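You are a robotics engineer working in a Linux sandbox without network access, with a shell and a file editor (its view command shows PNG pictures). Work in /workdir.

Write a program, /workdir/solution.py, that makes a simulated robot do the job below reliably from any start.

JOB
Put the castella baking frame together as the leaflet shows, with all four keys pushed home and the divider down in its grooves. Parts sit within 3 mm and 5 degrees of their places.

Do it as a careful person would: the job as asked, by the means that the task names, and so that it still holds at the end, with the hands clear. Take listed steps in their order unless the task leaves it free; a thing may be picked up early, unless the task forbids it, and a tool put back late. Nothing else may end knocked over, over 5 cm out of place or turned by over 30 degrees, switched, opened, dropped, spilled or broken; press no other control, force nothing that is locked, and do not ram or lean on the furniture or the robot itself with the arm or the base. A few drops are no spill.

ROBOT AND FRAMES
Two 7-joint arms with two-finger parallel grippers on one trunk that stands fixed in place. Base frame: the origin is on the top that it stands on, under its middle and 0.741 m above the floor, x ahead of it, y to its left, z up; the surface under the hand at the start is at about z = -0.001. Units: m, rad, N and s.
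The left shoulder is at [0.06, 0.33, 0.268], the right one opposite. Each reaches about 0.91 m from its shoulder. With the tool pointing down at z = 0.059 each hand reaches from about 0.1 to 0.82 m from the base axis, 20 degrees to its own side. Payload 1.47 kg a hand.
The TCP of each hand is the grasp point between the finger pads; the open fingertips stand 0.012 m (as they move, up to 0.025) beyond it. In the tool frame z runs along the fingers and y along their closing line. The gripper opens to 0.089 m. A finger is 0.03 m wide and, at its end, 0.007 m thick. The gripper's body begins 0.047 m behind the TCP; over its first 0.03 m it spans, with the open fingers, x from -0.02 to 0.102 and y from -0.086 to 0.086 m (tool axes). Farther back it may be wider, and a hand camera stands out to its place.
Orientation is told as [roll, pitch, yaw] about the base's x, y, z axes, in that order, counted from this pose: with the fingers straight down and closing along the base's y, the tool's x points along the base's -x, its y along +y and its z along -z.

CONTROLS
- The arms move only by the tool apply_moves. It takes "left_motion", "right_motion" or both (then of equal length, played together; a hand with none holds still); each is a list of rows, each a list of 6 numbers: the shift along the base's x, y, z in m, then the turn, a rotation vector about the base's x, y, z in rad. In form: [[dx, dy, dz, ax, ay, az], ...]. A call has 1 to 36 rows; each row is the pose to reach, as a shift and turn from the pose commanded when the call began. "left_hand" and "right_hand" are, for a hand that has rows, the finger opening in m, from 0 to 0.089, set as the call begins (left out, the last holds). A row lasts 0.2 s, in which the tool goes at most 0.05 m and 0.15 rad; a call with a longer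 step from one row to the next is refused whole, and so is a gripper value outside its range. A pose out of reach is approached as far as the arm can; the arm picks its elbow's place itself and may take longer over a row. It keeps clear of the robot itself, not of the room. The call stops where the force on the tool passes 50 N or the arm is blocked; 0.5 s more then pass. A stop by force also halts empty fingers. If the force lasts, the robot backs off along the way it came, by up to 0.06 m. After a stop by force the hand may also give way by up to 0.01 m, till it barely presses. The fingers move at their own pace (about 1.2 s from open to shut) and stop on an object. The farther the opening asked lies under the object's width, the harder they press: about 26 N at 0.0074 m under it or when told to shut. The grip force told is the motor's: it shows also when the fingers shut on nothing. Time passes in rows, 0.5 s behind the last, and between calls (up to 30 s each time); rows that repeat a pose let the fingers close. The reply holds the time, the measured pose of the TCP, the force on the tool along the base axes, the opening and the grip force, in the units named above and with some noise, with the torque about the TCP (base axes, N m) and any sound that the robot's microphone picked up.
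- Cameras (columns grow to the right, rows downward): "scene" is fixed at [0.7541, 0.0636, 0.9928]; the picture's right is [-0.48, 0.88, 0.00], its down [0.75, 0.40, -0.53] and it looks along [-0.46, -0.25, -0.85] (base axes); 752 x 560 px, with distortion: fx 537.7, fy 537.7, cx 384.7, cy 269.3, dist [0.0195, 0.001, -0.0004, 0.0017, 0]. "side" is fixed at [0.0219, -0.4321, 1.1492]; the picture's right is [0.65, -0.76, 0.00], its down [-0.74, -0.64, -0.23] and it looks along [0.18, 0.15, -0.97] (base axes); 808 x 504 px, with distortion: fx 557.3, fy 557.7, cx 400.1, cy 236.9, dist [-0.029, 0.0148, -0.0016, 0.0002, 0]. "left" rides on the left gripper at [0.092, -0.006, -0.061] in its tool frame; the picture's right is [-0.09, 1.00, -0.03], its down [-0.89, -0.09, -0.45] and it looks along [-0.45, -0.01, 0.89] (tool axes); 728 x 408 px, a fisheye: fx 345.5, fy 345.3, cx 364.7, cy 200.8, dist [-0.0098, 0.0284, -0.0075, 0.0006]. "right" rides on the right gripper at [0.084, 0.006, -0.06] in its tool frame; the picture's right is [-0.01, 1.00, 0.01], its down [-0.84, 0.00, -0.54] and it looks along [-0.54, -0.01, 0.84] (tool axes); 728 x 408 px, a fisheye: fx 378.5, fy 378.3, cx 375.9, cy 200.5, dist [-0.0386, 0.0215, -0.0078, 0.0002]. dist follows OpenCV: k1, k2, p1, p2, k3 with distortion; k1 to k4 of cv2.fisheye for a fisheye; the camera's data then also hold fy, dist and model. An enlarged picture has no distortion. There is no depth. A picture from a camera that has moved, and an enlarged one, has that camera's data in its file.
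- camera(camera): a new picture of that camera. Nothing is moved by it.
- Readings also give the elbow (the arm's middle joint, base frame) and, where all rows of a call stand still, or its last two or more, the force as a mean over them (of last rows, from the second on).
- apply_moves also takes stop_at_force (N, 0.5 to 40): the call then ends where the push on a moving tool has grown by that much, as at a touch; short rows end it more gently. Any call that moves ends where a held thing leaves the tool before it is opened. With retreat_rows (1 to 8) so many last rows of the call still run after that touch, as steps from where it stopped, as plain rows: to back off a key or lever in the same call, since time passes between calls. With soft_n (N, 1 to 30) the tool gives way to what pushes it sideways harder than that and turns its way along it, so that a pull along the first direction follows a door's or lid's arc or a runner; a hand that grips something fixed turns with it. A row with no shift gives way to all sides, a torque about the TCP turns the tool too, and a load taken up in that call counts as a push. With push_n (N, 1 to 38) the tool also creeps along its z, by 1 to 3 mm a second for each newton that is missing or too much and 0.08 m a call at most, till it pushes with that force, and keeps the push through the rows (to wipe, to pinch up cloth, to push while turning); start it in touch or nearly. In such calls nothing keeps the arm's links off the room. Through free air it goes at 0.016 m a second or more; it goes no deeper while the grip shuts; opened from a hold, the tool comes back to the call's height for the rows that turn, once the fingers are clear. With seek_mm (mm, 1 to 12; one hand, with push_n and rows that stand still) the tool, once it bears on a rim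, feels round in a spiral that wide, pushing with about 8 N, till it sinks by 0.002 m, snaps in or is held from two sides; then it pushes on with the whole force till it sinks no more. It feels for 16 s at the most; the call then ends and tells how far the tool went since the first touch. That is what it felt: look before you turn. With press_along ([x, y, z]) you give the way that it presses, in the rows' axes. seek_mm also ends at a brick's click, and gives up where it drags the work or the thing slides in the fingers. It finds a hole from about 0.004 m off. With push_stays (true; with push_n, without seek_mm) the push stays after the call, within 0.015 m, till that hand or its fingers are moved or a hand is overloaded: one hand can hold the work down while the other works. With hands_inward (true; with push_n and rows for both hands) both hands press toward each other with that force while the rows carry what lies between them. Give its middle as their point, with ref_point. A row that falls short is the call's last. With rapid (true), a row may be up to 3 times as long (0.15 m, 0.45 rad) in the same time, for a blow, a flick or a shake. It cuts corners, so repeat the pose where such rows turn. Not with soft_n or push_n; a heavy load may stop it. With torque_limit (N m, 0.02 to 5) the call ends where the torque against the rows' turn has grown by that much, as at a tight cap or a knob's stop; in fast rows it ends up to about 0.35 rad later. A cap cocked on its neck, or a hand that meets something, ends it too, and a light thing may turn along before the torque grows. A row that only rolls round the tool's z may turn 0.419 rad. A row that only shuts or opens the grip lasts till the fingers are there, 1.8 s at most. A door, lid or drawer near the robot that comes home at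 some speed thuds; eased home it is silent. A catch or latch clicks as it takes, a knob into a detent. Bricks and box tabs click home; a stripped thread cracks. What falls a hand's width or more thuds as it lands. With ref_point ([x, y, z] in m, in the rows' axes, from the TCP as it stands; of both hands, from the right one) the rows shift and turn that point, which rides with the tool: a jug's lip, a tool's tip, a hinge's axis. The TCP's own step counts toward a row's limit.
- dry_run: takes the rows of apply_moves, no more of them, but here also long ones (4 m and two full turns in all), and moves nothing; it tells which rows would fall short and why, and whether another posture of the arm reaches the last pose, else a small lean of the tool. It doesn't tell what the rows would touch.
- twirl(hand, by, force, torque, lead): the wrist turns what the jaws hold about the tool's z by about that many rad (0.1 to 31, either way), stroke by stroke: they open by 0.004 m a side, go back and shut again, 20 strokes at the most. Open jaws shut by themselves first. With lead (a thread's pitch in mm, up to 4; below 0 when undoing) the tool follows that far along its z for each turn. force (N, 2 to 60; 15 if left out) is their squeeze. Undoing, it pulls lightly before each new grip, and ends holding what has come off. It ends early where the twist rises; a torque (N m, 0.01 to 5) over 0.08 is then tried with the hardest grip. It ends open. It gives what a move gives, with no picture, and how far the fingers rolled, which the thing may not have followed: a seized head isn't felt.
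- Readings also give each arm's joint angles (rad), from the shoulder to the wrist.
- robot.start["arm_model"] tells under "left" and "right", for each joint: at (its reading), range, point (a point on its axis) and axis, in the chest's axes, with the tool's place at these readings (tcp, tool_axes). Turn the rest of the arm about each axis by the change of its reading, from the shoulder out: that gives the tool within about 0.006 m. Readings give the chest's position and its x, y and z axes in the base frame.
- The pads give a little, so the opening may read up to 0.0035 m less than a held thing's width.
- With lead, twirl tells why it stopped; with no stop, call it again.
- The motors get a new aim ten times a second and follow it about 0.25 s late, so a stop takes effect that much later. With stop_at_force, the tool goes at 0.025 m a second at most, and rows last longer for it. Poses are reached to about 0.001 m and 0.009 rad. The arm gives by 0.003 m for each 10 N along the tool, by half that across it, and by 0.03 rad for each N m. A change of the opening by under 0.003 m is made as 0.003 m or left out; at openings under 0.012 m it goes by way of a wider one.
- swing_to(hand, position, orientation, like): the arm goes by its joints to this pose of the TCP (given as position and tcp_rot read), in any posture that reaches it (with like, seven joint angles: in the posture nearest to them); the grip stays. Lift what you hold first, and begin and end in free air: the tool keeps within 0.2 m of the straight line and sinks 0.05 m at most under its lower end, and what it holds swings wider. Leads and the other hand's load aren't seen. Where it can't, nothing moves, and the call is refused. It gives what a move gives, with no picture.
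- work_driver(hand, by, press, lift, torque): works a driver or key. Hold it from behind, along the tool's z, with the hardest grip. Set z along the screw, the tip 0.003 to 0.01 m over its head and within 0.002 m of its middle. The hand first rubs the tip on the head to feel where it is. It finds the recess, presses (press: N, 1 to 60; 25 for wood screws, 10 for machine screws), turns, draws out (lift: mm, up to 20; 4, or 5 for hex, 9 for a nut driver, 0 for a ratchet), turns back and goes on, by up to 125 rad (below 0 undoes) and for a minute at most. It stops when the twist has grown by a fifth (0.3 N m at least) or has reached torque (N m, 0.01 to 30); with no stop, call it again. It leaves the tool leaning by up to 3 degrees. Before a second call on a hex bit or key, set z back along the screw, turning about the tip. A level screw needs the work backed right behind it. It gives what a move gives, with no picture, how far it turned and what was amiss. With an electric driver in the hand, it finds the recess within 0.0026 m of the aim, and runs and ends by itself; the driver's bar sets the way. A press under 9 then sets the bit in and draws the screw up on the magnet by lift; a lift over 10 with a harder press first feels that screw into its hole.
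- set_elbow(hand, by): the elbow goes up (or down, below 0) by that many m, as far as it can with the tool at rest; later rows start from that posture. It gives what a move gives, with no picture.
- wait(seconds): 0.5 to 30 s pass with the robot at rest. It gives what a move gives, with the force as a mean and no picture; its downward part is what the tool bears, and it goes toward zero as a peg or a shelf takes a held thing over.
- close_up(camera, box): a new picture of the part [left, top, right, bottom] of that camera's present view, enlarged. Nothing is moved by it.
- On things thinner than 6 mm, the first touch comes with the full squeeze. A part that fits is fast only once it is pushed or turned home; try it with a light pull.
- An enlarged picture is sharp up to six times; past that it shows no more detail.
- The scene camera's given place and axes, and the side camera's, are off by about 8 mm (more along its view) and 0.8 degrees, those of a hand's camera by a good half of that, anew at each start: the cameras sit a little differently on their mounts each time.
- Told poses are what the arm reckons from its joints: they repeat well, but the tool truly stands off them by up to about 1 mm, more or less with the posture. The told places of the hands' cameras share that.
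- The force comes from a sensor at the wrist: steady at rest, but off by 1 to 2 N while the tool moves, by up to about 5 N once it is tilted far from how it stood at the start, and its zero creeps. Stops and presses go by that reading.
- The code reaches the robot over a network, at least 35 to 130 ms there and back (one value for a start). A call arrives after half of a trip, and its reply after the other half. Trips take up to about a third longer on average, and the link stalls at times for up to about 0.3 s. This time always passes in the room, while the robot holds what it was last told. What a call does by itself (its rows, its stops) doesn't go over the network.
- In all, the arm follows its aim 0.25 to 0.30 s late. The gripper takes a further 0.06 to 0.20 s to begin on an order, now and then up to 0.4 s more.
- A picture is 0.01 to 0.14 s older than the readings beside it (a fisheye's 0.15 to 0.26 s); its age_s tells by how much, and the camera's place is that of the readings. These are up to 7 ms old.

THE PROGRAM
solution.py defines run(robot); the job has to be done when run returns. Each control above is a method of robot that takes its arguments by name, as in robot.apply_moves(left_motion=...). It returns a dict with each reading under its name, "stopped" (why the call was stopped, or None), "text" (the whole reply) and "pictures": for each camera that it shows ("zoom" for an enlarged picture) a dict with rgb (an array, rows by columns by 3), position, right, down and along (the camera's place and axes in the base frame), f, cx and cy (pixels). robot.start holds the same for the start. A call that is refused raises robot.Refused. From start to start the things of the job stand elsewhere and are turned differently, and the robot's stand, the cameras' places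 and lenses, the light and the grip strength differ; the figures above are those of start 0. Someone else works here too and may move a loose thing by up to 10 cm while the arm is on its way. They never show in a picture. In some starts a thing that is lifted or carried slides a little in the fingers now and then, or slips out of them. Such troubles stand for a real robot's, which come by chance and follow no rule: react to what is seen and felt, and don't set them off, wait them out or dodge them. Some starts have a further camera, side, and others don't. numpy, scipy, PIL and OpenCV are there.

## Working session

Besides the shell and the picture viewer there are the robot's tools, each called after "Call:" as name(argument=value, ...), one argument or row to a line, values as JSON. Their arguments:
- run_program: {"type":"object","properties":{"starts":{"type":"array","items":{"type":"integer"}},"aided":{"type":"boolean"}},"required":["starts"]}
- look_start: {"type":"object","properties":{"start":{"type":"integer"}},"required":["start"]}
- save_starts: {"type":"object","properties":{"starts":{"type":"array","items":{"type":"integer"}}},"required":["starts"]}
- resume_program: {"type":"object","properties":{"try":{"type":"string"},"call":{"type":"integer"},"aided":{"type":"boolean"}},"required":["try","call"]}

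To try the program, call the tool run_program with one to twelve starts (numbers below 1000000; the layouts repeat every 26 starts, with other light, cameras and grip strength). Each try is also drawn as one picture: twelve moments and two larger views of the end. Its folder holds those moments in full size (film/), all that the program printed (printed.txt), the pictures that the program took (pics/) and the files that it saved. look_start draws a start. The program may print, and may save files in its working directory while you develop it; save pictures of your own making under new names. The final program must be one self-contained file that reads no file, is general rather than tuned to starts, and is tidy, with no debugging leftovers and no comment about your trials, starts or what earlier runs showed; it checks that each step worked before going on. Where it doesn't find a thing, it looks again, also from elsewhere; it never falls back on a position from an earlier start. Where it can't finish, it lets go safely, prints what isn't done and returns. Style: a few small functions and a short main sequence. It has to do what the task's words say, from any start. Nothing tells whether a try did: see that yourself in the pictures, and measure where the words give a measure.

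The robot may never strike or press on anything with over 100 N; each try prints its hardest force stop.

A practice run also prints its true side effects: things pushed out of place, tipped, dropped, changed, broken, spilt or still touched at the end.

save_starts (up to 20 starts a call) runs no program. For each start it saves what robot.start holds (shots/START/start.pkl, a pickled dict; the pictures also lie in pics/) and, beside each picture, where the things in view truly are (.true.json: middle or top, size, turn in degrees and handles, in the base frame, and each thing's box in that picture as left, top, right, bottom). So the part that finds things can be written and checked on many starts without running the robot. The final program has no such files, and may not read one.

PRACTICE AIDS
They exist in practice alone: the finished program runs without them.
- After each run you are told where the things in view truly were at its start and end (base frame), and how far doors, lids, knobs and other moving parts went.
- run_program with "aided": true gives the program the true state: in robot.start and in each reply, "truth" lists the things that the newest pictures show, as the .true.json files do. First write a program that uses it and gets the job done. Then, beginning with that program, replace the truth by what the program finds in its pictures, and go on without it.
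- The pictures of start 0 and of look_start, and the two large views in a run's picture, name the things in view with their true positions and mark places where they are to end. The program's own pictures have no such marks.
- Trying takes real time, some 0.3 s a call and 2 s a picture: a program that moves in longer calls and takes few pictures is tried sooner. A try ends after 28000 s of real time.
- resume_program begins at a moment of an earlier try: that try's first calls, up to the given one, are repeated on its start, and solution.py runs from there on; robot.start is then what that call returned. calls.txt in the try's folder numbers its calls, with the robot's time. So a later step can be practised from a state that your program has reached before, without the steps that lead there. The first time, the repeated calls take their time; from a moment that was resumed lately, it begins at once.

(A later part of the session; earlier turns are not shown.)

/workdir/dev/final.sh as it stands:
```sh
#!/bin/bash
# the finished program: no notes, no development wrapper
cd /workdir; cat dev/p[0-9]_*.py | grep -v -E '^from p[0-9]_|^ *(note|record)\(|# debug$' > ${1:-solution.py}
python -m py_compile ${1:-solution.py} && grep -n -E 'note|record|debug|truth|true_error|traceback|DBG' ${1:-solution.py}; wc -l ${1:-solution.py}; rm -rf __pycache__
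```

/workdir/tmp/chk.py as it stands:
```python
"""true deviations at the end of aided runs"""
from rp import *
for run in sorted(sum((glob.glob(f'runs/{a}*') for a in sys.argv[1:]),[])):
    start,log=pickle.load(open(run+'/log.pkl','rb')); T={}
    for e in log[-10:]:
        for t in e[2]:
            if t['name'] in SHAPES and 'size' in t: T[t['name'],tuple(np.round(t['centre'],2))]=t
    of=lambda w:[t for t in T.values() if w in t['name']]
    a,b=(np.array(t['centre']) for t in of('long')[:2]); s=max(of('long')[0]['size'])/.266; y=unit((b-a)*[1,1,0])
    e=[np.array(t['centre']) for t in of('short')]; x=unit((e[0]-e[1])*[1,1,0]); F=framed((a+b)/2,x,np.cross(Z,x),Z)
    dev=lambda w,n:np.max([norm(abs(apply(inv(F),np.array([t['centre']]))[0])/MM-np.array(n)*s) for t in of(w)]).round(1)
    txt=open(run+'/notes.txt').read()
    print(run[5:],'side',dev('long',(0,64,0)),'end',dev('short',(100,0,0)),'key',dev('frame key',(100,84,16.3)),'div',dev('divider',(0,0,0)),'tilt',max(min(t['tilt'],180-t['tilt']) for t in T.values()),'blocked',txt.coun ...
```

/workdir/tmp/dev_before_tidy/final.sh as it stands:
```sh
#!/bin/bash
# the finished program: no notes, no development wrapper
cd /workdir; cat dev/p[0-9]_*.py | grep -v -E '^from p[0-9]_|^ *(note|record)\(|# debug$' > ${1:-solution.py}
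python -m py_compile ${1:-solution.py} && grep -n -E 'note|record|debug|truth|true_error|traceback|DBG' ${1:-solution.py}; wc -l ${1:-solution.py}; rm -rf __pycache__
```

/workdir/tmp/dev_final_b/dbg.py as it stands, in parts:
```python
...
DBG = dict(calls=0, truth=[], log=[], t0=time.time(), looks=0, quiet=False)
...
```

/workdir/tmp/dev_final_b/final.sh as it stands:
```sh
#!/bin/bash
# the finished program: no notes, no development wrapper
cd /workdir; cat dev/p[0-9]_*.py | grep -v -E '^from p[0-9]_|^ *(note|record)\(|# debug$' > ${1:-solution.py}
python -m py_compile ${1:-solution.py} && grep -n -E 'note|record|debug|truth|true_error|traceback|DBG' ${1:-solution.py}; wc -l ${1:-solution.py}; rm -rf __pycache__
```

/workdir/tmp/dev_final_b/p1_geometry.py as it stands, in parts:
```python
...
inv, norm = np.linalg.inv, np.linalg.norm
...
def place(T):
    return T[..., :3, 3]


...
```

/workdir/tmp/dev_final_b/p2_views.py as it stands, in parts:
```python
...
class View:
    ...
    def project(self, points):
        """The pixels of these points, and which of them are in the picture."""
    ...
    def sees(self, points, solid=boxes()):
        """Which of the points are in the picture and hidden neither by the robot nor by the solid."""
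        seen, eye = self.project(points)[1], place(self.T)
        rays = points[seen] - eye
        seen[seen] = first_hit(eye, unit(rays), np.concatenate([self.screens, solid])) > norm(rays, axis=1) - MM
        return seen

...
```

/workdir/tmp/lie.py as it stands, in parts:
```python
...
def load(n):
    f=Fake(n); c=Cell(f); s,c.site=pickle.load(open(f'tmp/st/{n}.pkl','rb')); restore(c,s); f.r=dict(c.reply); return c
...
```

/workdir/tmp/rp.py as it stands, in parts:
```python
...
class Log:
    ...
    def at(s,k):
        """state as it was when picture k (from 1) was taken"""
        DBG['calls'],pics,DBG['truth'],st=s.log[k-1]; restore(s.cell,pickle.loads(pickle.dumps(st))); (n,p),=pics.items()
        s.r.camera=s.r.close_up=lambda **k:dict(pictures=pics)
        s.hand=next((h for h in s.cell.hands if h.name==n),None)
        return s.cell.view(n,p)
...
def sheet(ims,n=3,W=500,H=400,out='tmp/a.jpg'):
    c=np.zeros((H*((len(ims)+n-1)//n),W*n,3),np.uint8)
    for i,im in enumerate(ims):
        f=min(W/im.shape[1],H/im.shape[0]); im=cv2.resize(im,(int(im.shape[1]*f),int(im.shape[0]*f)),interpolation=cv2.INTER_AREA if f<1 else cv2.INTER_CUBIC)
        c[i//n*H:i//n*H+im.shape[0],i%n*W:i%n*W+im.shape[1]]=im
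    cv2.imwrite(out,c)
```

```bash
cd /workdir && export PYTHONPATH=$PYTHONPATH:tmp; sed -i "s/max(min(t\['tilt'\],180-t\['tilt'\]) for/max(t['tilt'] for/" tmp/chk.py; python3 tmp/chk.py 049; grep -E "hand over|lift|SETBACK|Setback|drag|SOUND|STOP" runs/049_start9116/notes.txt | cut -c1-190
```

```text
049_start219 side 1.1 end 0.4 key 1.3 div 1.1 tilt 0 blocked 0 astray 0 setbacks 3 thud 1
049_start29 side 0.6 end 0.8 key 1.9 div 0.5 tilt 0 blocked 0 astray 0 setbacks 1 thud 1
049_start36 side 0.4 end 0.9 key 2.1 div 0.5 tilt 0 blocked 0 astray 0 setbacks 2 thud 0
049_start48 side 0.8 end 0.4 key 1.7 div 1.1 tilt 0 blocked 0 astray 0 setbacks 3 thud 2
049_start58 side 0.9 end 1.2 key 1.5 div 1.1 tilt 0 blocked 0 astray 0 setbacks 0 thud 0
049_start9116 side 0.8 end 0.2 key 1.6 div 1.0 tilt 0 blocked 0 astray 0 setbacks 3 thud 0
#48 lift long side left 1.71 0.0347 [0.   0.   0.03] [ 0.  0. -1.]
#65 lift short end left 1.71 0.0347 [0.   0.   0.03] [ 0.  0. -1.]
#104 lift short end right 1.71 0.0347 [0.   0.   0.03] [ 0.  0. -1.]
#112 STOP apply_moves stopped in row 4 (right hand): the held thing left the tool; the commanded pose is now the measured one
#112 SETBACK assemble join set_down travel arrives glide take_reply check_load
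Setback: a short end slipped out of the right hand.
#137 hand over [ 0.63 -0.07  0.08] [-0.04  0.    0.03] [ 0.  0. -1.]
#137 lift short end right 5.02 0.0831 [ 0.02 -0.01  0.  ] [0. 1. 0.]
#144 STOP apply_moves stopped in row 4 (right hand): the held thing left the tool; the commanded pose is now the measured one
#144 SETBACK assemble join fetch lift hand_over travel arrives glide take_reply check_load
Setback: a short end slipped out of the right hand.
#169 hand over [ 0.63 -0.07  0.08] [-0.04  0.    0.03] [ 0.  0. -1.]
#169 lift short end right 5.02 0.0831 [ 0.02 -0.01  0.  ] [0. 1. 0.]
#222 lift long side right 5.03 0.0635 [-0.03  0.01  0.03] [ 0.3  -0.3  -0.91]
#266 SETBACK assemble join slide_home study look
Setback: a key is not where it was.
#290 hand over [ 0.7  -0.02  0.08] [ 0.   -0.01  0.05] [ 0.    0.3  -0.96]
#290 lift key right 5.65 0.0314 [0.   0.03 0.02] [ 0.   -0.96 -0.3 ]
#329 lift key right 5.49 0.06 [ 0.01 -0.02  0.02] [-0.52  0.85  0.  ]
#346 hand over [ 0.7  -0.02  0.08] [0.   0.   0.04] [ 0.  0. -1.]
#346 lift key left 3.13 0.0384 [ 0.   -0.02 -0.01] [0. 1. 0.]
#384 lift key left 2.26 0.031 [0.   0.   0.05] [ 0.  0. -1.]
#406 lift key right 2.09 0.031 [0.01 0.   0.04] [-0.3   0.   -0.96]
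#429 lift divider left 1.26 0.0273 [0.   0.   0.03] [ 0.  0. -1.]
```

View /workdir/runs/049_start9116/film.png

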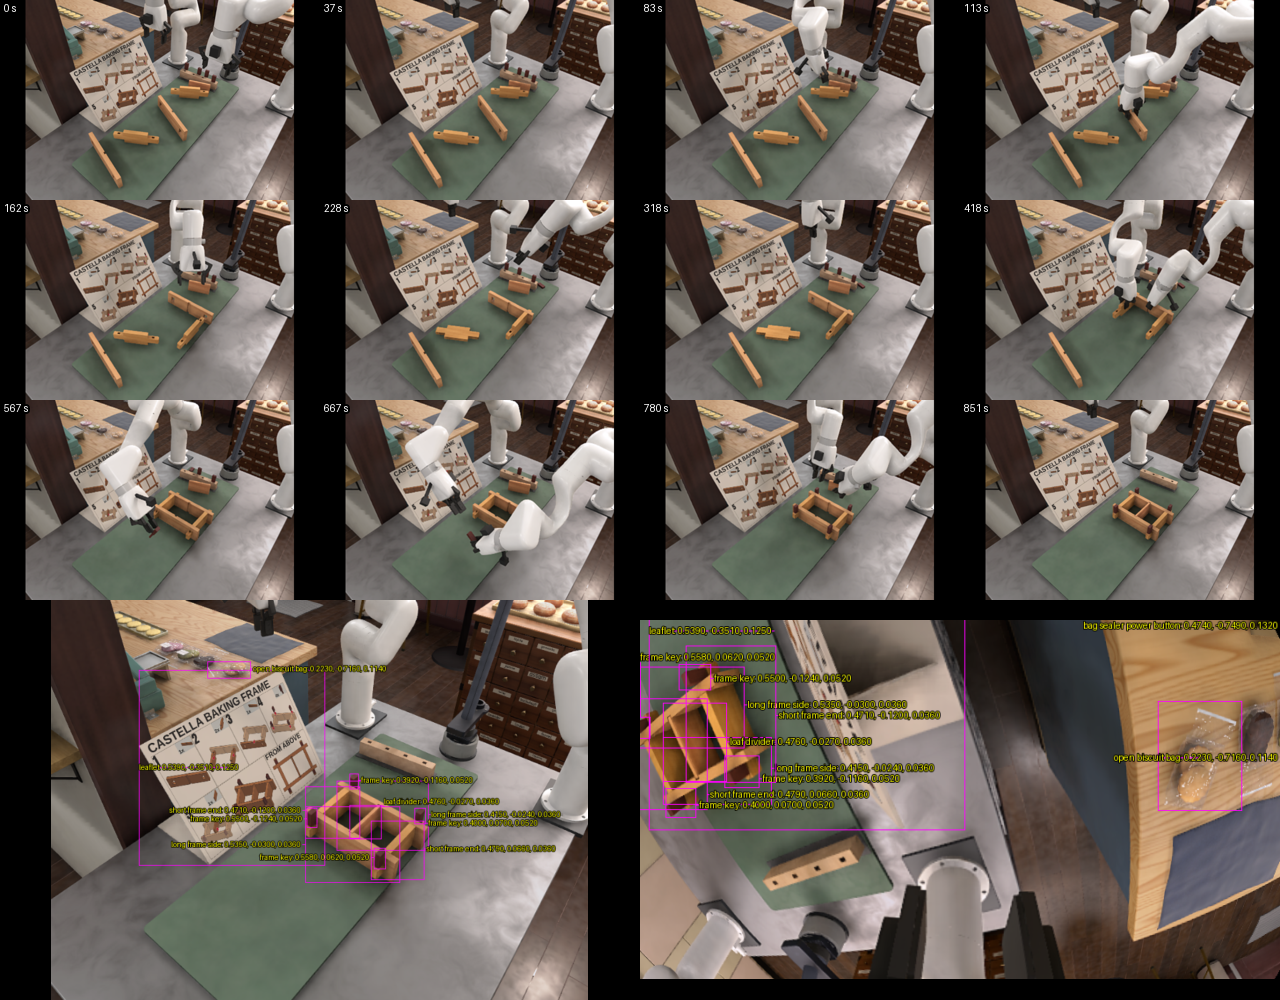

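```bash
cd /workdir && export PYTHONPATH=$PYTHONPATH:tmp; cat > tmp/w8.py <<'E'
from rp import *
start,log=pickle.load(open(f'runs/{sys.argv[1]}/log.pkl','rb')); last=None
for c,p,tr,st in log:
    ks=[(t['centre'],t.get('tilt')) for t in tr if 'key' in t['name']]
    if int(sys.argv[2])<c<int(sys.argv[3]) and ks!=last: print(c,list(p),ks); last=ks
E
python3 tmp/w8.py 049_start9116 170 350 | cut -c1-220; sed -n '/^#2[45][0-9]/p;/^#26[0-6]/p' runs/049_start9116/notes.txt | grep -v relocate | cut -c1-200 | tail -40
```

```text
172 ['right'] [([0.176, -0.196, 0.049], 6), ([0.173, -0.114, 0.05], 2), ([0.135, -0.003, 0.01], 90), ([0.184, -0.02, 0.05], 0)]
179 ['right'] [([0.176, -0.195, 0.049], 6), ([0.173, -0.114, 0.05], 2), ([0.135, -0.003, 0.01], 90), ([0.184, -0.02, 0.05], 0)]
194 ['left'] [([0.176, -0.195, 0.049], 6), ([0.173, -0.114, 0.05], 2), ([0.135, -0.003, 0.01], 90), ([0.184, -0.02, 0.05], 0), ([0.19, -0.107, 0.026], 0)]
222 ['right'] [([0.175, -0.195, 0.049], 7), ([0.173, -0.114, 0.05], 2), ([0.135, -0.003, 0.01], 90), ([0.184, -0.02, 0.05], 0), ([0.19, -0.107, 0.026], 0)]
225 ['right'] [([0.175, -0.195, 0.049], 7), ([0.173, -0.114, 0.05], 2), ([0.135, -0.003, 0.01], 90), ([0.184, -0.02, 0.05], 0)]
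232 ['right'] [([0.175, -0.195, 0.049], 7), ([0.173, -0.114, 0.05], 2), ([0.135, -0.003, 0.01], 90), ([0.184, -0.02, 0.05], 0), ([0.19, -0.107, 0.026], 0)]
240 ['left'] [([0.175, -0.195, 0.049], 7), ([0.172, -0.114, 0.05], 2), ([0.135, -0.003, 0.01], 90), ([0.184, -0.02, 0.05], 0), ([0.19, -0.107, 0.026], 0)]
248 ['right'] [([0.175, -0.195, 0.049], 7), ([0.172, -0.114, 0.05], 3), ([0.135, -0.003, 0.01], 90), ([0.184, -0.02, 0.05], 0), ([0.19, -0.107, 0.026], 0)]
266 ['right'] [([0.134, -0.192, 0.011], 91), ([0.172, -0.114, 0.05], 3), ([0.135, -0.003, 0.01], 90), ([0.184, -0.02, 0.05], 0), ([0.19, -0.107, 0.026], 0)]
270 ['left'] [([0.134, -0.192, 0.011], 91), ([0.172, -0.114, 0.05], 3), ([0.135, -0.003, 0.01], 90), ([0.184, -0.02, 0.05], 0)]
274 ['left'] [([0.134, -0.192, 0.011], 91), ([0.172, -0.114, 0.05], 3), ([0.135, -0.003, 0.01], 90), ([0.184, -0.02, 0.05], 0), ([0.19, -0.107, 0.026], 0)]
280 ['right'] [([0.134, -0.192, 0.011], 91), ([0.172, -0.114, 0.05], 3), ([0.135, -0.003, 0.01], 90), ([0.184, -0.02, 0.05], 0)]
284 ['right'] [([0.134, -0.192, 0.011], 91), ([0.172, -0.114, 0.05], 3), ([0.135, -0.003, 0.01], 90), ([0.184, -0.02, 0.05], 0), ([0.19, -0.107, 0.026], 0)]
289 ['scene'] [([0.134, -0.192, 0.011], 91), ([0.172, -0.114, 0.05], 3), ([0.135, -0.003, 0.01], 90), ([0.184, -0.02, 0.05], 0)]
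295 ['right'] [([0.134, -0.192, 0.011], 91), ([0.172, -0.114, 0.05], 3), ([0.135, -0.003, 0.01], 90), ([0.184, -0.02, 0.05], 0), ([0.19, -0.107, 0.026], 0)]
302 ['right'] [([0.134, -0.192, 0.011], 91), ([0.172, -0.114, 0.05], 3), ([0.697, -0.016, 0.074], 26), ([0.184, -0.02, 0.05], 0)]
306 ['left'] [([0.134, -0.192, 0.011], 91), ([0.172, -0.114, 0.05], 3), ([0.697, -0.017, 0.074], 26), ([0.184, -0.02, 0.05], 0)]
320 ['left'] [([0.134, -0.192, 0.011], 91), ([0.172, -0.114, 0.05], 3), ([0.558, 0.061, 0.122], 1), ([0.184, -0.02, 0.05], 0), ([0.19, -0.107, 0.026], 0)]
321 ['right'] [([0.134, -0.192, 0.011], 91), ([0.172, -0.114, 0.05], 3), ([0.558, 0.06, 0.122], 1), ([0.184, -0.02, 0.05], 0), ([0.19, -0.107, 0.026], 0)]
328 ['left'] [([0.134, -0.192, 0.011], 91), ([0.172, -0.114, 0.05], 3), ([0.558, 0.062, 0.052], 0), ([0.184, -0.02, 0.05], 0), ([0.19, -0.107, 0.026], 0)]
342 ['right'] [([0.279, 0.057, 0.039], 90), ([0.172, -0.114, 0.05], 3), ([0.558, 0.062, 0.052], 0), ([0.184, -0.02, 0.05], 0), ([0.19, -0.107, 0.026], 0)]
#240 look left 1 pic 61 view [0. 0. 0. 0. 0. 0.]
#240      long side moved [-0.9 -4.2  0.   0.   0.  -8.7] sup 0.96/203 err [-0.8 -3.5  0.7 -0.7  0. ]
#240      long side moved [  0.7  -2.8   0.    0.    0.  -14.9] sup 0.95/133 err [-1.5 -1.4  0.7 -1.   0. ]
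#240      short end moved [  2.1  -3.4   0.    0.    0.  -11.3] sup 0.84/139 err [-1.  -2.3  0.7 -0.7  0. ]
#240      short end moved [ -0.1  -3.6   0.    0.    0.  -14.1] sup 0.86/165 err [-2.3 -2.1  0.7 -1.   0. ]
#240 tips [-1.04 -0.31] [46.22 45.8 ]
#242 look left 1 pic 62 view [0. 0. 0. 0. 0. 0.]
#242      long side moved [0.8 1.7 0.  0.  0.  8.1] sup 0.96/66 err [-0.7  0.3  0.7 -0.6  0. ]
#245 grip long side 0.0168 0.0167 [0.3 0.3 0.9]
#248 look right 1 pic 63 view [0. 0. 0. 0. 0. 0.]
#248      long side moved [1.2 3.8 0.  0.  0.  8.2] sup 0.97/75 err [ 0.3  0.3  0.7 -0.2  0. ]
#251 grip long side 0.0168 0.0167 [0.1 0.4 0.1]
#252 slid False [ 0.57 -0.14 -0.31  3.    0.01  2.35] [0.3 0.7 0.3] [0.5 0.1 1. ]
#253 slid False [-0.14  0.32 -0.31  3.    0.08 -2.55] [0.2 0.1 0.1] [0.  0.8 1.9]
#254 slid False [-0.1   0.05 -0.41  3.    0.08 -2.55] [0.2 1.  0. ] [-0.3  0.3  1.2]
#255 slid False [-0.32  0.08 -0.21  2.93 -2.11  0.01] [ 0.   0.5 -0.1] [0.3 0.2 0.9]
#256 slid False [ 0.44  0.14 -0.21  2.18  3.91 -0.49] [0.5 0.3 0. ] [0.3 0.4 1. ]
#257 slid False [ 1.02 -0.24 -0.31  0.09  2.    1.5 ] [ 2.9  0.  -0.2] [-1.4  0.6  1.4]
#266 look right 1 pic 64 view [0. 0. 0. 0. 0. 0.]
#266      long side moved [0.3 0.1 0.  0.  0.  4. ] sup 0.98/115 err [-0.8  0.   0.7 -0.2  0. ]
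#266      long side moved [-1.3 -0.1  0.   0.   0.   2.5] sup 0.97/121 err [-1.5  0.6  0.7 -0.2  0. ]
#266      short end moved [-2.2  2.7  0.   0.   0.   6.9] sup 0.90/146 err [-2.2  0.3  0.7 -0.3  0. ]
#266      short end moved [ 1.1  3.   0.   0.   0.  15.1] sup 0.91/103 err [-1.2  0.9  0.7 -0.1  0. ]
#266 SETBACK assemble join slide_home study look
```

```bash
cd /workdir && export PYTHONPATH=$PYTHONPATH:tmp; python3 tmp/w8.py 049_start9116 0 172 | cut -c1-170 | awk 'NR%2==1' | head -30; cat > tmp/w9.py <<'E'
from rp import *
L=Log('049_start9116'); ims=[]
for k in range(1,72):
    v=L.at(k); P=np.array([[.17,-.107,.05],[.17,-.24,.05],[.17,.03,.05]])
    q,ok=v.project(P)
    if v.sees(P).all() and norm(place(v.T)-P[0])<.45:
        a=(q.min(0)-50).clip(0).astype(int); b=(q.max(0)+50).astype(int); im=v.lens['rgb'][a[1]:b[1],a[0]:b[0],::-1].copy(); cv2.putText(im,str(DBG['calls']),(3,14),0,.5,(255,255,0)); ims.append(im)
print(len(ims)); sheet(ims[::max(1,len(ims)//11)][:12],4,400,350)
E
python3 tmp/w9.py
```

```text
4 ['left'] [([0.176, -0.196, 0.049], 5), ([0.173, -0.114, 0.05], 2), ([0.167, -0.071, 0.049], 4), ([0.184, -0.02, 0.05], 0)]
16 ['right'] [([0.176, -0.196, 0.049], 5), ([0.173, -0.114, 0.05], 2), ([0.167, -0.071, 0.049], 4), ([0.184, -0.02, 0.05], 0)]
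27 ['scene'] [([0.176, -0.196, 0.049], 5), ([0.173, -0.114, 0.05], 2), ([0.167, -0.071, 0.049], 4), ([0.184, -0.02, 0.05], 0)]
104 ['left'] [([0.176, -0.196, 0.049], 6), ([0.173, -0.114, 0.05], 2), ([0.135, -0.003, 0.01], 90), ([0.184, -0.02, 0.05], 0), ([0.19, -0.107, 0.026], 0)]
121 ['left'] [([0.176, -0.196, 0.049], 6), ([0.173, -0.114, 0.05], 2), ([0.135, -0.003, 0.01], 90), ([0.184, -0.02, 0.05], 0), ([0.19, -0.107, 0.026], 0)]
131 ['right'] [([0.176, -0.196, 0.049], 6), ([0.173, -0.114, 0.05], 2), ([0.135, -0.003, 0.01], 90), ([0.184, -0.02, 0.05], 0), ([0.19, -0.107, 0.026], 0)]
153 ['left'] [([0.176, -0.196, 0.049], 6), ([0.173, -0.114, 0.05], 2), ([0.135, -0.003, 0.01], 90), ([0.184, -0.02, 0.05], 0), ([0.19, -0.107, 0.026], 0)]
163 ['right'] [([0.176, -0.196, 0.049], 6), ([0.173, -0.114, 0.05], 2), ([0.135, -0.003, 0.01], 90), ([0.184, -0.02, 0.05], 0), ([0.19, -0.107, 0.026], 0)]
13
```

View /workdir/tmp/a.jpg

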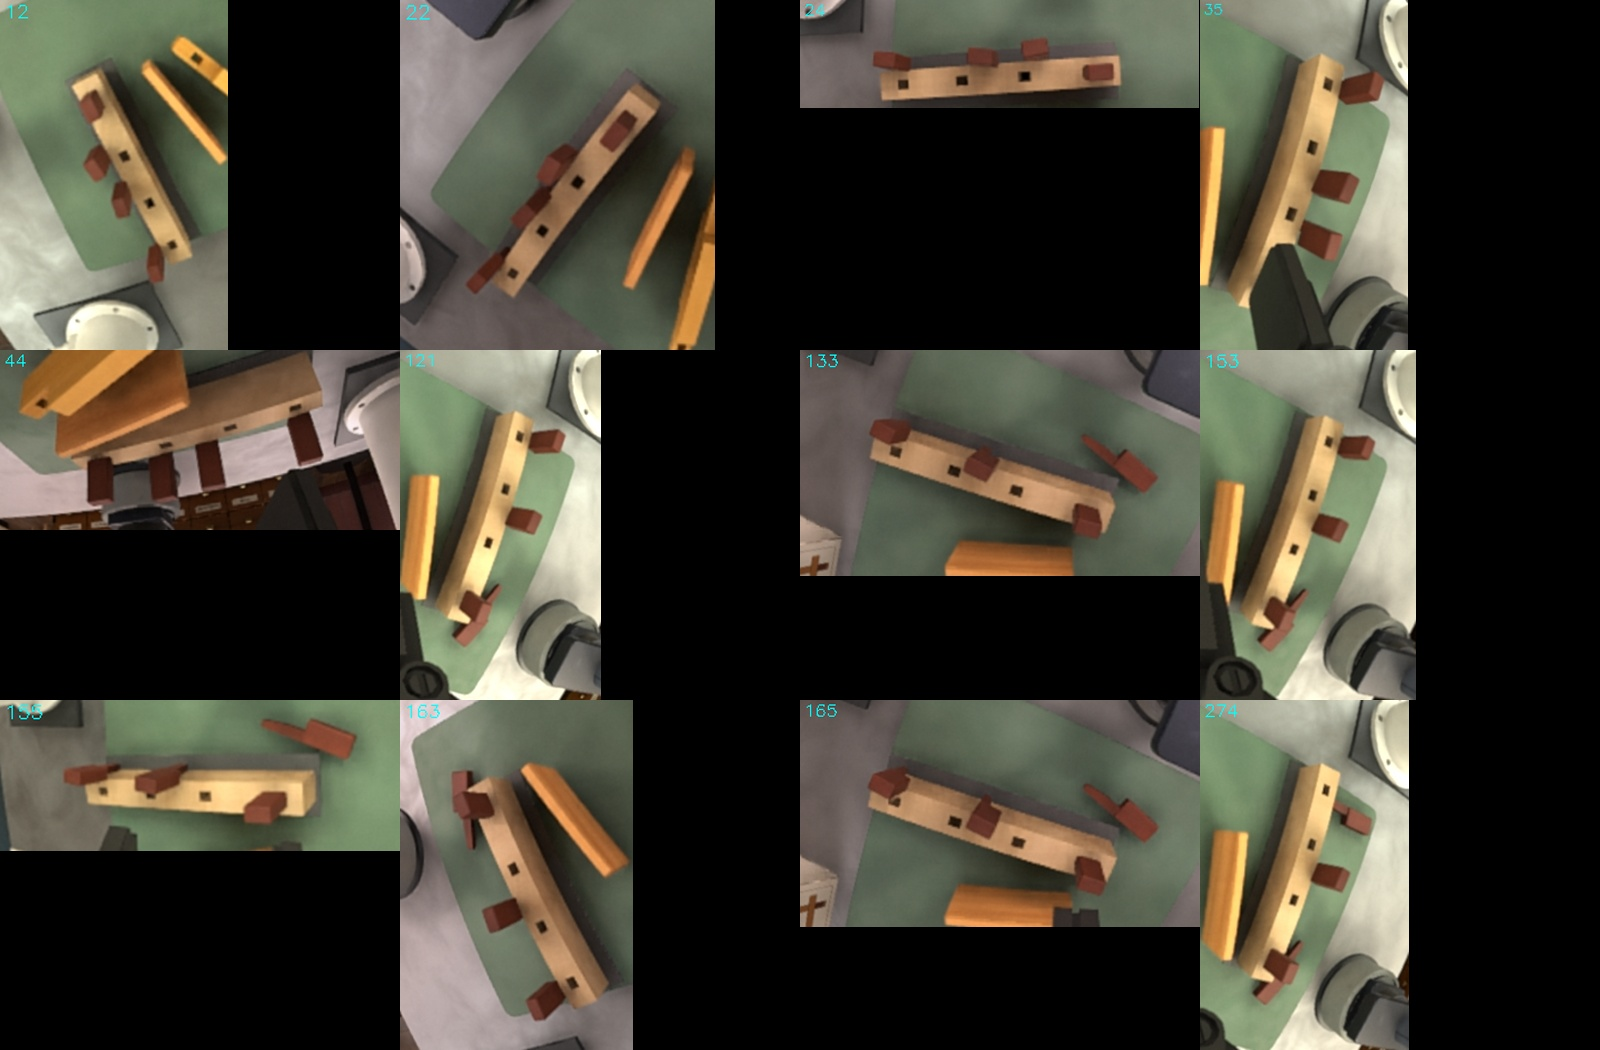

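```bash
cd /workdir && dev/final.sh; grep -nE '.{121,}' solution.py; cp solution.py tmp/final_c.py; diff tmp/final_b.py solution.py
```

```text
1984 solution.py
467a468,473
>     def keep_top(self, before):
>         """Takes the pose the way round that the part has most likely toppled into from its pose before."""
>         poses, foot = self.T @ self.shape.alike, pose(-self.shape.half * Z)
>         way = change(before @ foot, poses @ foot)
>         self.T = poses[np.argmin(20 * norm(way[:, :2], axis=1) + norm(way[:, 3:], axis=1))]
> 
730c736
<         self.parts, self.base, self.site, self.calibrated = [], None, boxes(), False
---
>         self.parts, self.lost, self.base, self.site, self.calibrated = [], [], None, boxes(), False
1127a1134,1142
> def recognise(cell, part):
>     """Adds the part to the known ones, as the nearest of its shape that had been lost from sight."""
>     cell.parts.append(part)
>     if lost := [other for other in cell.lost if other.shape is part.shape]:
>         former = min(lost, key=lambda other: norm(place(other.T) - place(part.T)))
>         cell.lost.remove(former)
>         part.keep_top(former.T)
> 
> 
1139c1154
<                 cell.parts.append(part)
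---
>                 recognise(cell, part)
1182c1197,1198
<     """Fits the known parts anew, and forgets those that are not clearly seen."""
---
>     """Fits the known parts anew, and counts as lost those that are not clearly seen."""
>     expected = {part: part.T for part in cell.parts}
1189a1206,1207
>         else:
>             cell.lost.append(Part(part.shape, expected[part]))
1218a1237
>     found.keep_top(part.T)
1396c1415,1418
<     for _, giver, give, receive, goal in sorted(pairs, key=lambda pair: pair[0])[:30]:
---
>     pairs.sort(key=lambda pair: pair[0])
>     top_up = [pair for pair in pairs if pair[-1][2, 2] > -0.5]
>     top_down = [pair for pair in pairs if pair[-1][2, 2] <= -0.5]
>     for _, giver, give, receive, goal in top_up[:30] + top_down[:30]:
1714,1717c1736,1742
<     """How awkward it would be to build the frame at this pose."""
<     fixed = cell.bulk(cell.of(HOLDER) + cell.of(KEY))
<     joints = [plan_joint(cell, seat, frame, seat.pose(cell, frame, 1), fixed)[0] for seat in WALLS[1:]]
<     return sum(joints) + pairings(cell, np.array([seat.pose(cell, frame) for seat in KEYS]))[1]
---
>     """How awkward it would be to build the frame at this pose, whichever end goes in first."""
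>     def strain(seat):
>         walls = [placed(wall.pose(cell, frame), wall.shape.bulk, cell.scale) for wall in WALLS[:3] if wall is not seat]
>         others = np.concatenate([cell.bulk(cell.of(HOLDER) + cell.of(KEY)), *walls])
>         return plan_joint(cell, seat, frame, seat.pose(cell, frame, 1), others)[0]
> 
>     return sum(map(strain, WALLS[1:])) + pairings(cell, np.array([seat.pose(cell, frame) for seat in KEYS]))[1]
1721c1746
<     """The part's pose, taken the way round that has its z axis upward."""
---
>     """The part's pose; where it stands, taken the way round that has its z axis upward."""
1723c1748
<     return poses[np.argmax(poses[:, 2, 2])]
---
>     return part.T if part.fallen else poses[np.argmax(poses[:, 2, 2])]
```

Call:
run_program(
  starts=[9120,9121,9122,9123,9124,9125,9126,9127,9128,9129],
)

```text
start 9120: the program ran to its end; ended at 645 s after 373 calls; force stops 0; side effects: none; picture: runs/050_start9120/film.png
truly, at the start (base frame, m): long frame side middle [0.402, -0.033, 0.042], turned 64.0 degrees; short frame end middle [0.359, -0.216, 0.042], turned 78.0 degrees; long frame side middle [0.364, 0.336, 0.042], turned 69.0 degrees; loaf divider middle [0.381, -0.258, 0.042], turned 74.0 degrees; frame key middle [0.475, -0.356, 0.056], turned 76.0 degrees; frame key middle [0.44, -0.329, 0.056], turned 82.0 degrees; short frame end middle [0.372, 0.196, 0.042], turned -85.0 degrees; frame key middle [0.367, -0.33, 0.056], turned 76.0 degrees; frame key middle [0.312, -0.317, 0.056], turned 76.0 degrees; green prep board middle [0.334, -0.006, 0.004], turned -88.0 degrees; leaflet middle [0.614, 0.006, 0.131], turned -88.0 degrees; key holder middle [0.397, -0.337, 0.032], turned 76.0 degrees
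truly, at the end (base frame, m): long frame side middle [0.401, -0.032, 0.042], turned 64.0 degrees; short frame end middle [0.389, 0.076, 0.042], turned -116.0 degrees; long frame side middle [0.295, 0.02, 0.042], turned -116.0 degrees; loaf divider middle [0.349, -0.006, 0.042], turned 63.0 degrees; frame key middle [0.378, -0.123, 0.058], turned -117.0 degrees; frame key middle [0.237, -0.053, 0.058], turned 64.0 degrees; short frame end middle [0.307, -0.088, 0.042], turned -117.0 degrees; frame key middle [0.319, 0.112, 0.058], turned 64.0 degrees; frame key middle [0.46, 0.041, 0.058], turned -116.0 degrees
The frame is together.

start 9121: the program ran to its end; ended at 571 s after 315 calls; force stops 0; side effects: none; picture: runs/050_start9121/film.png
truly, at the start (base frame, m): long frame side middle [0.425, -0.036, 0.042], turned -53.0 degrees; short frame end middle [0.299, -0.104, 0.042], turned -30.0 degrees; long frame side middle [0.847, -0.072, 0.042], turned -6.0 degrees; loaf divider middle [0.237, -0.056, 0.042], turned 9.0 degrees; frame key middle [0.138, -0.153, 0.057], turned -11.0 degrees; frame key middle [0.151, -0.09, 0.057], turned -16.0 degrees; short frame end middle [0.647, 0.012, 0.042], turned 176.0 degrees; frame key middle [0.163, -0.027, 0.057], turned -11.0 degrees; frame key middle [0.175, 0.036, 0.057], turned -11.0 degrees; leaflet middle [0.542, -0.28, 0.125], turned -173.0 degrees; green prep board middle [0.508, -0.002, -0.001], turned -173.0 degrees; key holder middle [0.156, -0.062, 0.03], turned -11.0 degrees
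truly, at the end (base frame, m): long frame side middle [0.46, 0.089, 0.042], turned -173.0 degrees; short frame end middle [0.572, 0.033, 0.042], turned 6.0 degrees; long frame side middle [0.475, -0.047, 0.042], turned 7.0 degrees; loaf divider middle [0.467, 0.02, 0.042], turned -174.0 degrees; frame key middle [0.582, -0.056, 0.059], turned -173.0 degrees; frame key middle [0.352, 0.098, 0.059], turned 6.0 degrees; short frame end middle [0.362, 0.009, 0.042], turned 6.0 degrees; frame key middle [0.562, 0.122, 0.059], turned 7.0 degrees; frame key middle [0.372, -0.08, 0.059], turned -174.0 degrees; leaflet middle [0.542, -0.28, 0.125], turned -173.0 degrees; open biscuit bag middle [0.284, -0.665, 0.113], turned -98.0 degrees; bag sealer power button middle [0.565, -0.681, 0.133], slid to -0.0 (shut 0.0, open 0.004)
truly, parts that move: bag sealer power button slides from 0 (shut) to 4 (open) mm: -0 at the start, -0 to -0 on the way, -0 at the end
The frame is together.

start 9122: the program ran to its end; ended at 584 s after 332 calls; force stops 0; side effects: none; picture: runs/050_start9122/film.png
truly, at the start (base frame, m): long frame side middle [0.399, -0.036, 0.045], turned -150.0 degrees; short frame end middle [0.436, -0.196, 0.045], turned -76.0 degrees; long frame side middle [0.413, 0.32, 0.045], turned -43.0 degrees; loaf divider middle [0.374, -0.262, 0.045], turned 78.0 degrees; frame key middle [0.46, -0.352, 0.06], turned 86.0 degrees; frame key middle [0.401, -0.329, 0.06], turned 90.0 degrees; short frame end middle [0.415, 0.183, 0.045], turned -87.0 degrees; frame key middle [0.34, -0.343, 0.06], turned 86.0 degrees; frame key middle [0.262, -0.319, 0.06], turned 98.0 degrees; key holder middle [0.374, -0.345, 0.034],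 turned 86.0 degrees; green prep board middle [0.352, -0.008, 0.005], turned -91.0 degrees; leaflet middle [0.632, -0.011, 0.132], turned -91.0 degrees
truly, at the end (base frame, m): long frame side middle [0.377, -0.07, 0.045], turned -1.0 degrees; short frame end middle [0.477, -0.006, 0.045], turned 180.0 degrees; long frame side middle [0.377, 0.059, 0.045], turned 179.0 degrees; loaf divider middle [0.377, -0.006, 0.045], turned -180.0 degrees; frame key middle [0.277, -0.088, 0.062], turned 179.0 degrees; frame key middle [0.477, 0.079, 0.062], turned -1.0 degrees; short frame end middle [0.278, -0.003, 0.045], turned 180.0 degrees; frame key middle [0.477, -0.091, 0.062], turned 179.0 degrees; frame key middle [0.278, 0.082, 0.062], turned -1.0 degrees; key holder middle [0.373, -0.346, 0.034], turned 86.0 degrees
The frame is together.

start 9123: the program ran to its end; ended at 1420 s after 700 calls; force stops 0; side effects: none; picture: runs/050_start9123/film.png
truly, at the start (base frame, m): long frame side middle [0.395, -0.069, 0.043], turned -134.0 degrees; short frame end middle [0.416, -0.287, 0.043], turned -81.0 degrees; long frame side middle [0.369, 0.333, 0.043], turned 141.0 degrees; loaf divider middle [0.445, -0.322, 0.043], turned -80.0 degrees; frame key middle [0.555, -0.372, 0.058], turned 102.0 degrees; frame key middle [0.492, -0.388, 0.058], turned 104.0 degrees; short frame end middle [0.395, 0.178, 0.043], turned 47.0 degrees; frame key middle [0.429, -0.403, 0.058], turned 104.0 degrees; frame key middle [0.366, -0.419, 0.058], turned 104.0 degrees; green prep board middle [0.376, -0.054, -0.001], turned -80.0 degrees; leaflet middle [0.651, -0.003, 0.126], turned -80.0 degrees; key holder middle [0.464, -0.395,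 0.031], turned 104.0 degrees
truly, at the end (base frame, m): long frame side middle [0.376, 0.034, 0.043], turned -168.0 degrees; short frame end middle [0.284, -0.056, 0.043], turned -169.0 degrees; long frame side middle [0.403, -0.102, 0.043], turned 12.0 degrees; loaf divider middle [0.39, -0.033, 0.043], turned 11.0 degrees; frame key middle [0.266, 0.033, 0.06], turned 12.0 degrees; frame key middle [0.513, -0.101, 0.06], turned -168.0 degrees; short frame end middle [0.494, -0.012, 0.043], turned 12.0 degrees; frame key middle [0.476, 0.078, 0.06], turned 12.0 degrees; frame key middle [0.303, -0.146, 0.06], turned -169.0 degrees
Setback: a long side is nowhere to be seen.
Setback: a long side is nowhere to be seen.
Setback: a long side is nowhere to be seen.
Setback: a long side is nowhere to be seen.
Setback: a long side is nowhere to be seen.
Setback: a long side is nowhere to be seen.
Setback: a long side is nowhere to be seen.
Setback: a long side is nowhere to be seen.
Setback: a key holder is not where it was.
Setback: a key holder is not where it was.
The frame is together.

start 9124: the program ran to its end; ended at 591 s after 318 calls; force stops 0; side effects: none; picture: runs/050_start9124/film.png
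truly, at the start (base frame, m): long frame side middle [0.523, -0.09, 0.046], turned 151.0 degrees; short frame end middle [0.378, -0.185, 0.046], turned 79.0 degrees; long frame side middle [0.817, -0.22, 0.046], turned 95.0 degrees; loaf divider middle [0.214, -0.039, 0.046], turned -4.0 degrees; frame key middle [0.158, -0.114, 0.061], turned 4.0 degrees; frame key middle [0.153, -0.052, 0.061], turned 4.0 degrees; short frame end middle [0.679, -0.171, 0.046], turned -30.0 degrees; frame key middle [0.149, 0.01, 0.061], turned 4.0 degrees; frame key middle [0.145, 0.072, 0.061], turned 4.0 degrees; leaflet middle [0.415, -0.376, 0.131], turned 165.0 degrees; green prep board middle [0.505, -0.108, 0.004], turned 165.0 degrees; key holder middle [0.151, -0.025, 0.035], turned 4.0 degrees
truly, at the end (base frame, m): long frame side middle [0.486, 0.04, 0.046], turned 165.0 degrees; short frame end middle [0.567, -0.051, 0.046], turned -15.0 degrees; long frame side middle [0.451, -0.088, 0.046], turned -15.0 degrees; loaf divider middle [0.469, -0.024, 0.046], turned 165.0 degrees; frame key middle [0.544, -0.135, 0.063], turned 164.0 degrees; frame key middle [0.345, -0.081, 0.063], turned 164.0 degrees; short frame end middle [0.369, 0.003, 0.046], turned -15.0 degrees; frame key middle [0.59, 0.033, 0.063], turned -15.0 degrees; frame key middle [0.392, 0.087, 0.063], turned -15.0 degrees; leaflet middle [0.415, -0.376, 0.131], turned 165.0 degrees; bag sealer power button middle [0.288, -0.756, 0.139], slid to -0.0 (shut 0.0, open 0.004); open biscuit bag middle [0.032, -0.645, 0.119], turned -105.0 degrees
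truly, parts that move: bag sealer power button slides from 0 (shut) to 4 (open) mm: -0 at the start, -0 to -0 on the way, -0 at the end
The frame is together.

start 9125: the program ran to its end; ended at 722 s after 383 calls; force stops 0; side effects: none; picture: runs/050_start9125/film.png
truly, at the start (base frame, m): long frame side middle [0.424, 0.102, 0.044], turned 106.0 degrees; short frame end middle [0.382, -0.117, 0.044], turned -64.0 degrees; long frame side middle [0.423, 0.457, 0.044], turned -134.0 degrees; loaf divider middle [0.39, -0.192, 0.044], turned 87.0 degrees; frame key middle [0.335, -0.28, 0.058], turned -77.0 degrees; frame key middle [0.394, -0.266, 0.058], turned -77.0 degrees; short frame end middle [0.44, 0.27, 0.044], turned 24.0 degrees; frame key middle [0.453, -0.252, 0.058], turned -77.0 degrees; frame key middle [0.512, -0.238, 0.058], turned -77.0 degrees; key holder middle [0.42, -0.26, 0.032], turned -77.0 degrees; green prep board middle [0.375, 0.091, 0.003], turned -90.0 degrees; leaflet middle [0.655, 0.09, 0.13], turned -90.0 degrees
truly, at the end (base frame, m): long frame side middle [0.402, -0.031, 0.044], turned 0.0 degrees; short frame end middle [0.503, 0.034, 0.044], turned -180.0 degrees; long frame side middle [0.402, 0.099, 0.044], turned -180.0 degrees; loaf divider middle [0.402, 0.034, 0.044], turned 0.0 degrees; frame key middle [0.302, 0.12, 0.06], turned 0.0 degrees; frame key middle [0.502, -0.052, 0.06], turned 180.0 degrees; short frame end middle [0.301, 0.034, 0.044], turned -180.0 degrees; frame key middle [0.502, 0.12, 0.06], turned 0.0 degrees; frame key middle [0.301, -0.052, 0.06], turned 180.0 degrees
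Setback: a key slipped out of the right hand.
The frame is together.

start 9126: the program ran to its end; ended at 687 s after 360 calls; force stops 0; side effects: none; picture: runs/050_start9126/film.png
truly, at the start (base frame, m): long frame side middle [0.353, -0.108, 0.045], turned -5.0 degrees; short frame end middle [0.318, -0.405, 0.045], turned 75.0 degrees; long frame side middle [0.423, 0.081, 0.045], turned -61.0 degrees; loaf divider middle [0.298, -0.482, 0.045], turned 95.0 degrees; frame key middle [0.233, -0.57, 0.059], turned -91.0 degrees; frame key middle [0.291, -0.571, 0.059], turned -91.0 degrees; short frame end middle [0.361, -0.283, 0.045], turned 112.0 degrees; frame key middle [0.35, -0.572, 0.059], turned -91.0 degrees; frame key middle [0.409, -0.573, 0.059], turned -91.0 degrees; leaflet middle [0.614, -0.271, 0.132], turned -98.0 degrees; key holder middle [0.317, -0.571, 0.034], turned -91.0 degrees; green prep board middle [0.338, -0.206, 0.005], turned -96.0 degrees
truly, at the end (base frame, m): long frame side middle [0.4, 0.083, 0.045], turned 173.0 degrees; short frame end middle [0.489, 0.009, 0.045], turned -6.0 degrees; long frame side middle [0.386, -0.042, 0.045], turned -7.0 degrees; loaf divider middle [0.393, 0.021, 0.045], turned -6.0 degrees; frame key middle [0.498, 0.092, 0.061], turned -7.0 degrees; frame key middle [0.306, 0.114, 0.061], turned -7.0 degrees; short frame end middle [0.296, 0.032, 0.045], turned -6.0 degrees; frame key middle [0.479, -0.073, 0.061], turned 173.0 degrees; frame key middle [0.287, -0.051, 0.061], turned 173.0 degrees; key holder middle [0.317, -0.571, 0.034], turned -91.0 degrees
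Setback: the key has been moved.
The frame is together.

start 9127: the program ran to its end; ended at 661 s after 368 calls; force stops 0; side effects: none; picture: runs/050_start9127/film.png
truly, at the start (base frame, m): long frame side middle [0.539, -0.056, 0.045], turned -160.0 degrees; short frame end middle [0.327, -0.065, 0.045], turned -8.0 degrees; long frame side middle [0.904, -0.153, 0.045], turned -9.0 degrees; loaf divider middle [0.282, -0.075, 0.045], turned 162.0 degrees; frame key middle [0.2, -0.142, 0.059], turned 2.0 degrees; frame key middle [0.203, -0.085, 0.059], turned 15.0 degrees; short frame end middle [0.734, -0.07, 0.045], turned -17.0 degrees; frame key middle [0.188, -0.03, 0.059], turned 15.0 degrees; frame key middle [0.172, 0.025, 0.059], turned 15.0 degrees; key holder middle [0.196, -0.061, 0.035], turned 15.0 degrees; green prep board middle [0.537, -0.057, 0.006], turned 178.0 degrees; leaflet middle [0.527, -0.336, 0.133], turned 178.0 degrees
truly, at the end (base frame, m): long frame side middle [0.421, -0.026, 0.045], turned -92.0 degrees; short frame end middle [0.486, 0.067, 0.045], turned -92.0 degrees; long frame side middle [0.543, -0.029, 0.045], turned 88.0 degrees; loaf divider middle [0.482, -0.027, 0.045], turned 88.0 degrees; frame key middle [0.566, 0.064, 0.061], turned -92.0 degrees; frame key middle [0.559, -0.125, 0.061], turned -92.0 degrees; short frame end middle [0.478, -0.122, 0.045], turned 88.0 degrees; frame key middle [0.398, -0.12, 0.061], turned 88.0 degrees; frame key middle [0.405, 0.07, 0.061], turned 88.0 degrees; leaflet middle [0.527, -0.336, 0.133], turned 178.0 degrees; open biscuit bag middle [0.21, -0.703, 0.121], turned -78.0 degrees; bag sealer power button middle [0.487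, -0.735, 0.14], slid to -0.0 (shut 0.0, open 0.004); open biscuit bag middle [0.291, -0.808, 0.121], turned -77.0 degrees
truly, parts that move: bag sealer power button slides from 0 (shut) to 4 (open) mm: -0 at the start, -0 to -0 on the way, -0 at the end
The frame is together.

start 9128: the program ran to its end; ended at 733 s after 380 calls; force stops 0; side effects: none; picture: runs/050_start9128/film.png
truly, at the start (base frame, m): long frame side middle [0.543, 0.03, 0.035], turned 55.0 degrees; short frame end middle [0.307, -0.013, 0.035], turned 7.0 degrees; long frame side middle [0.837, 0.025, 0.035], turned 98.0 degrees; loaf divider middle [0.261, -0.027, 0.035], turned 21.0 degrees; frame key middle [0.162, -0.148, 0.049], turned 8.0 degrees; frame key middle [0.172, -0.099, 0.049], turned 9.0 degrees; short frame end middle [0.718, 0.057, 0.035], turned -49.0 degrees; frame key middle [0.162, -0.043, 0.049], turned 9.0 degrees; frame key middle [0.174, 0.016, 0.048], turned -1.0 degrees; green prep board middle [0.508, 0.03, -0.004], turned -168.0 degrees; leaflet middle [0.567, -0.243, 0.123], turned -168.0 degrees; key holder middle [0.168, -0.074, 0.025], turned 9.0 degrees
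truly, at the end (base frame, m): long frame side middle [0.392, 0.003, 0.035], turned -77.0 degrees; short frame end middle [0.473, -0.075, 0.035], turned 103.0 degrees; long frame side middle [0.511, 0.03, 0.035], turned 103.0 degrees; loaf divider middle [0.453, 0.017, 0.035], turned -77.0 degrees; frame key middle [0.509, 0.126, 0.051], turned -77.0 degrees; frame key middle [0.395, -0.093, 0.051], turned 103.0 degrees; short frame end middle [0.431, 0.109, 0.035], turned -77.0 degrees; frame key middle [0.551, -0.057, 0.051], turned -77.0 degrees; frame key middle [0.353, 0.091, 0.051], turned 103.0 degrees; open biscuit bag middle [0.427, -0.644, 0.112], turned -67.0 degrees; open biscuit bag middle [0.393, -0.78, 0.112], turned -75.0 degrees; bag sealer power button middle [0.628, -0.64, 0.131], slid to -0.0 (shut 0.0, open 0.004); leaflet middle [0.567, -0.243, 0.123], turned -168.0 degrees
truly, parts that move: bag sealer power button slides from 0 (shut) to 4 (open) mm: -0 at the start, -0 to -0 on the way, -0 at the end
Setback: a key is not where it was.
The frame is together.

start 9129: the program ran to its end; ended at 747 s after 406 calls; force stops 0; side effects: none; picture: runs/050_start9129/film.png
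truly, at the start (base frame, m): long frame side middle [0.354, 0.206, 0.04], turned -2.0 degrees; short frame end middle [0.473, 0.001, 0.04], turned 10.0 degrees; long frame side middle [0.288, 0.578, 0.04], turned -133.0 degrees; loaf divider middle [0.362, -0.101, 0.04], turned -62.0 degrees; frame key middle [0.489, -0.167, 0.054], turned 93.0 degrees; frame key middle [0.43, -0.17, 0.054], turned 93.0 degrees; short frame end middle [0.31, 0.389, 0.04], turned 108.0 degrees; frame key middle [0.371, -0.173, 0.054], turned 93.0 degrees; frame key middle [0.313, -0.176, 0.054], turned 93.0 degrees; key holder middle [0.404, -0.171, 0.029], turned 93.0 degrees; leaflet middle [0.602, 0.201, 0.127], turned -84.0 degrees; green prep board middle [0.324, 0.17, 0.0], turned -84.0 degrees
truly, at the end (base frame, m): long frame side middle [0.35, 0.153, 0.04], turned -175.0 degrees; short frame end middle [0.452, 0.099, 0.04], turned 5.0 degrees; long frame side middle [0.361, 0.028, 0.04], turned 5.0 degrees; loaf divider middle [0.356, 0.091, 0.04], turned 5.0 degrees; frame key middle [0.445, 0.182, 0.056], turned 5.0 degrees; frame key middle [0.459, 0.016, 0.056], turned -176.0 degrees; short frame end middle [0.259, 0.081, 0.04], turned -175.0 degrees; frame key middle [0.267, -0.001, 0.056], turned -175.0 degrees; frame key middle [0.251, 0.163, 0.056], turned 5.0 degrees
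Setback: a divider slipped out of the left hand.
Setback: a divider slipped out of the left hand.
The frame is together.
```

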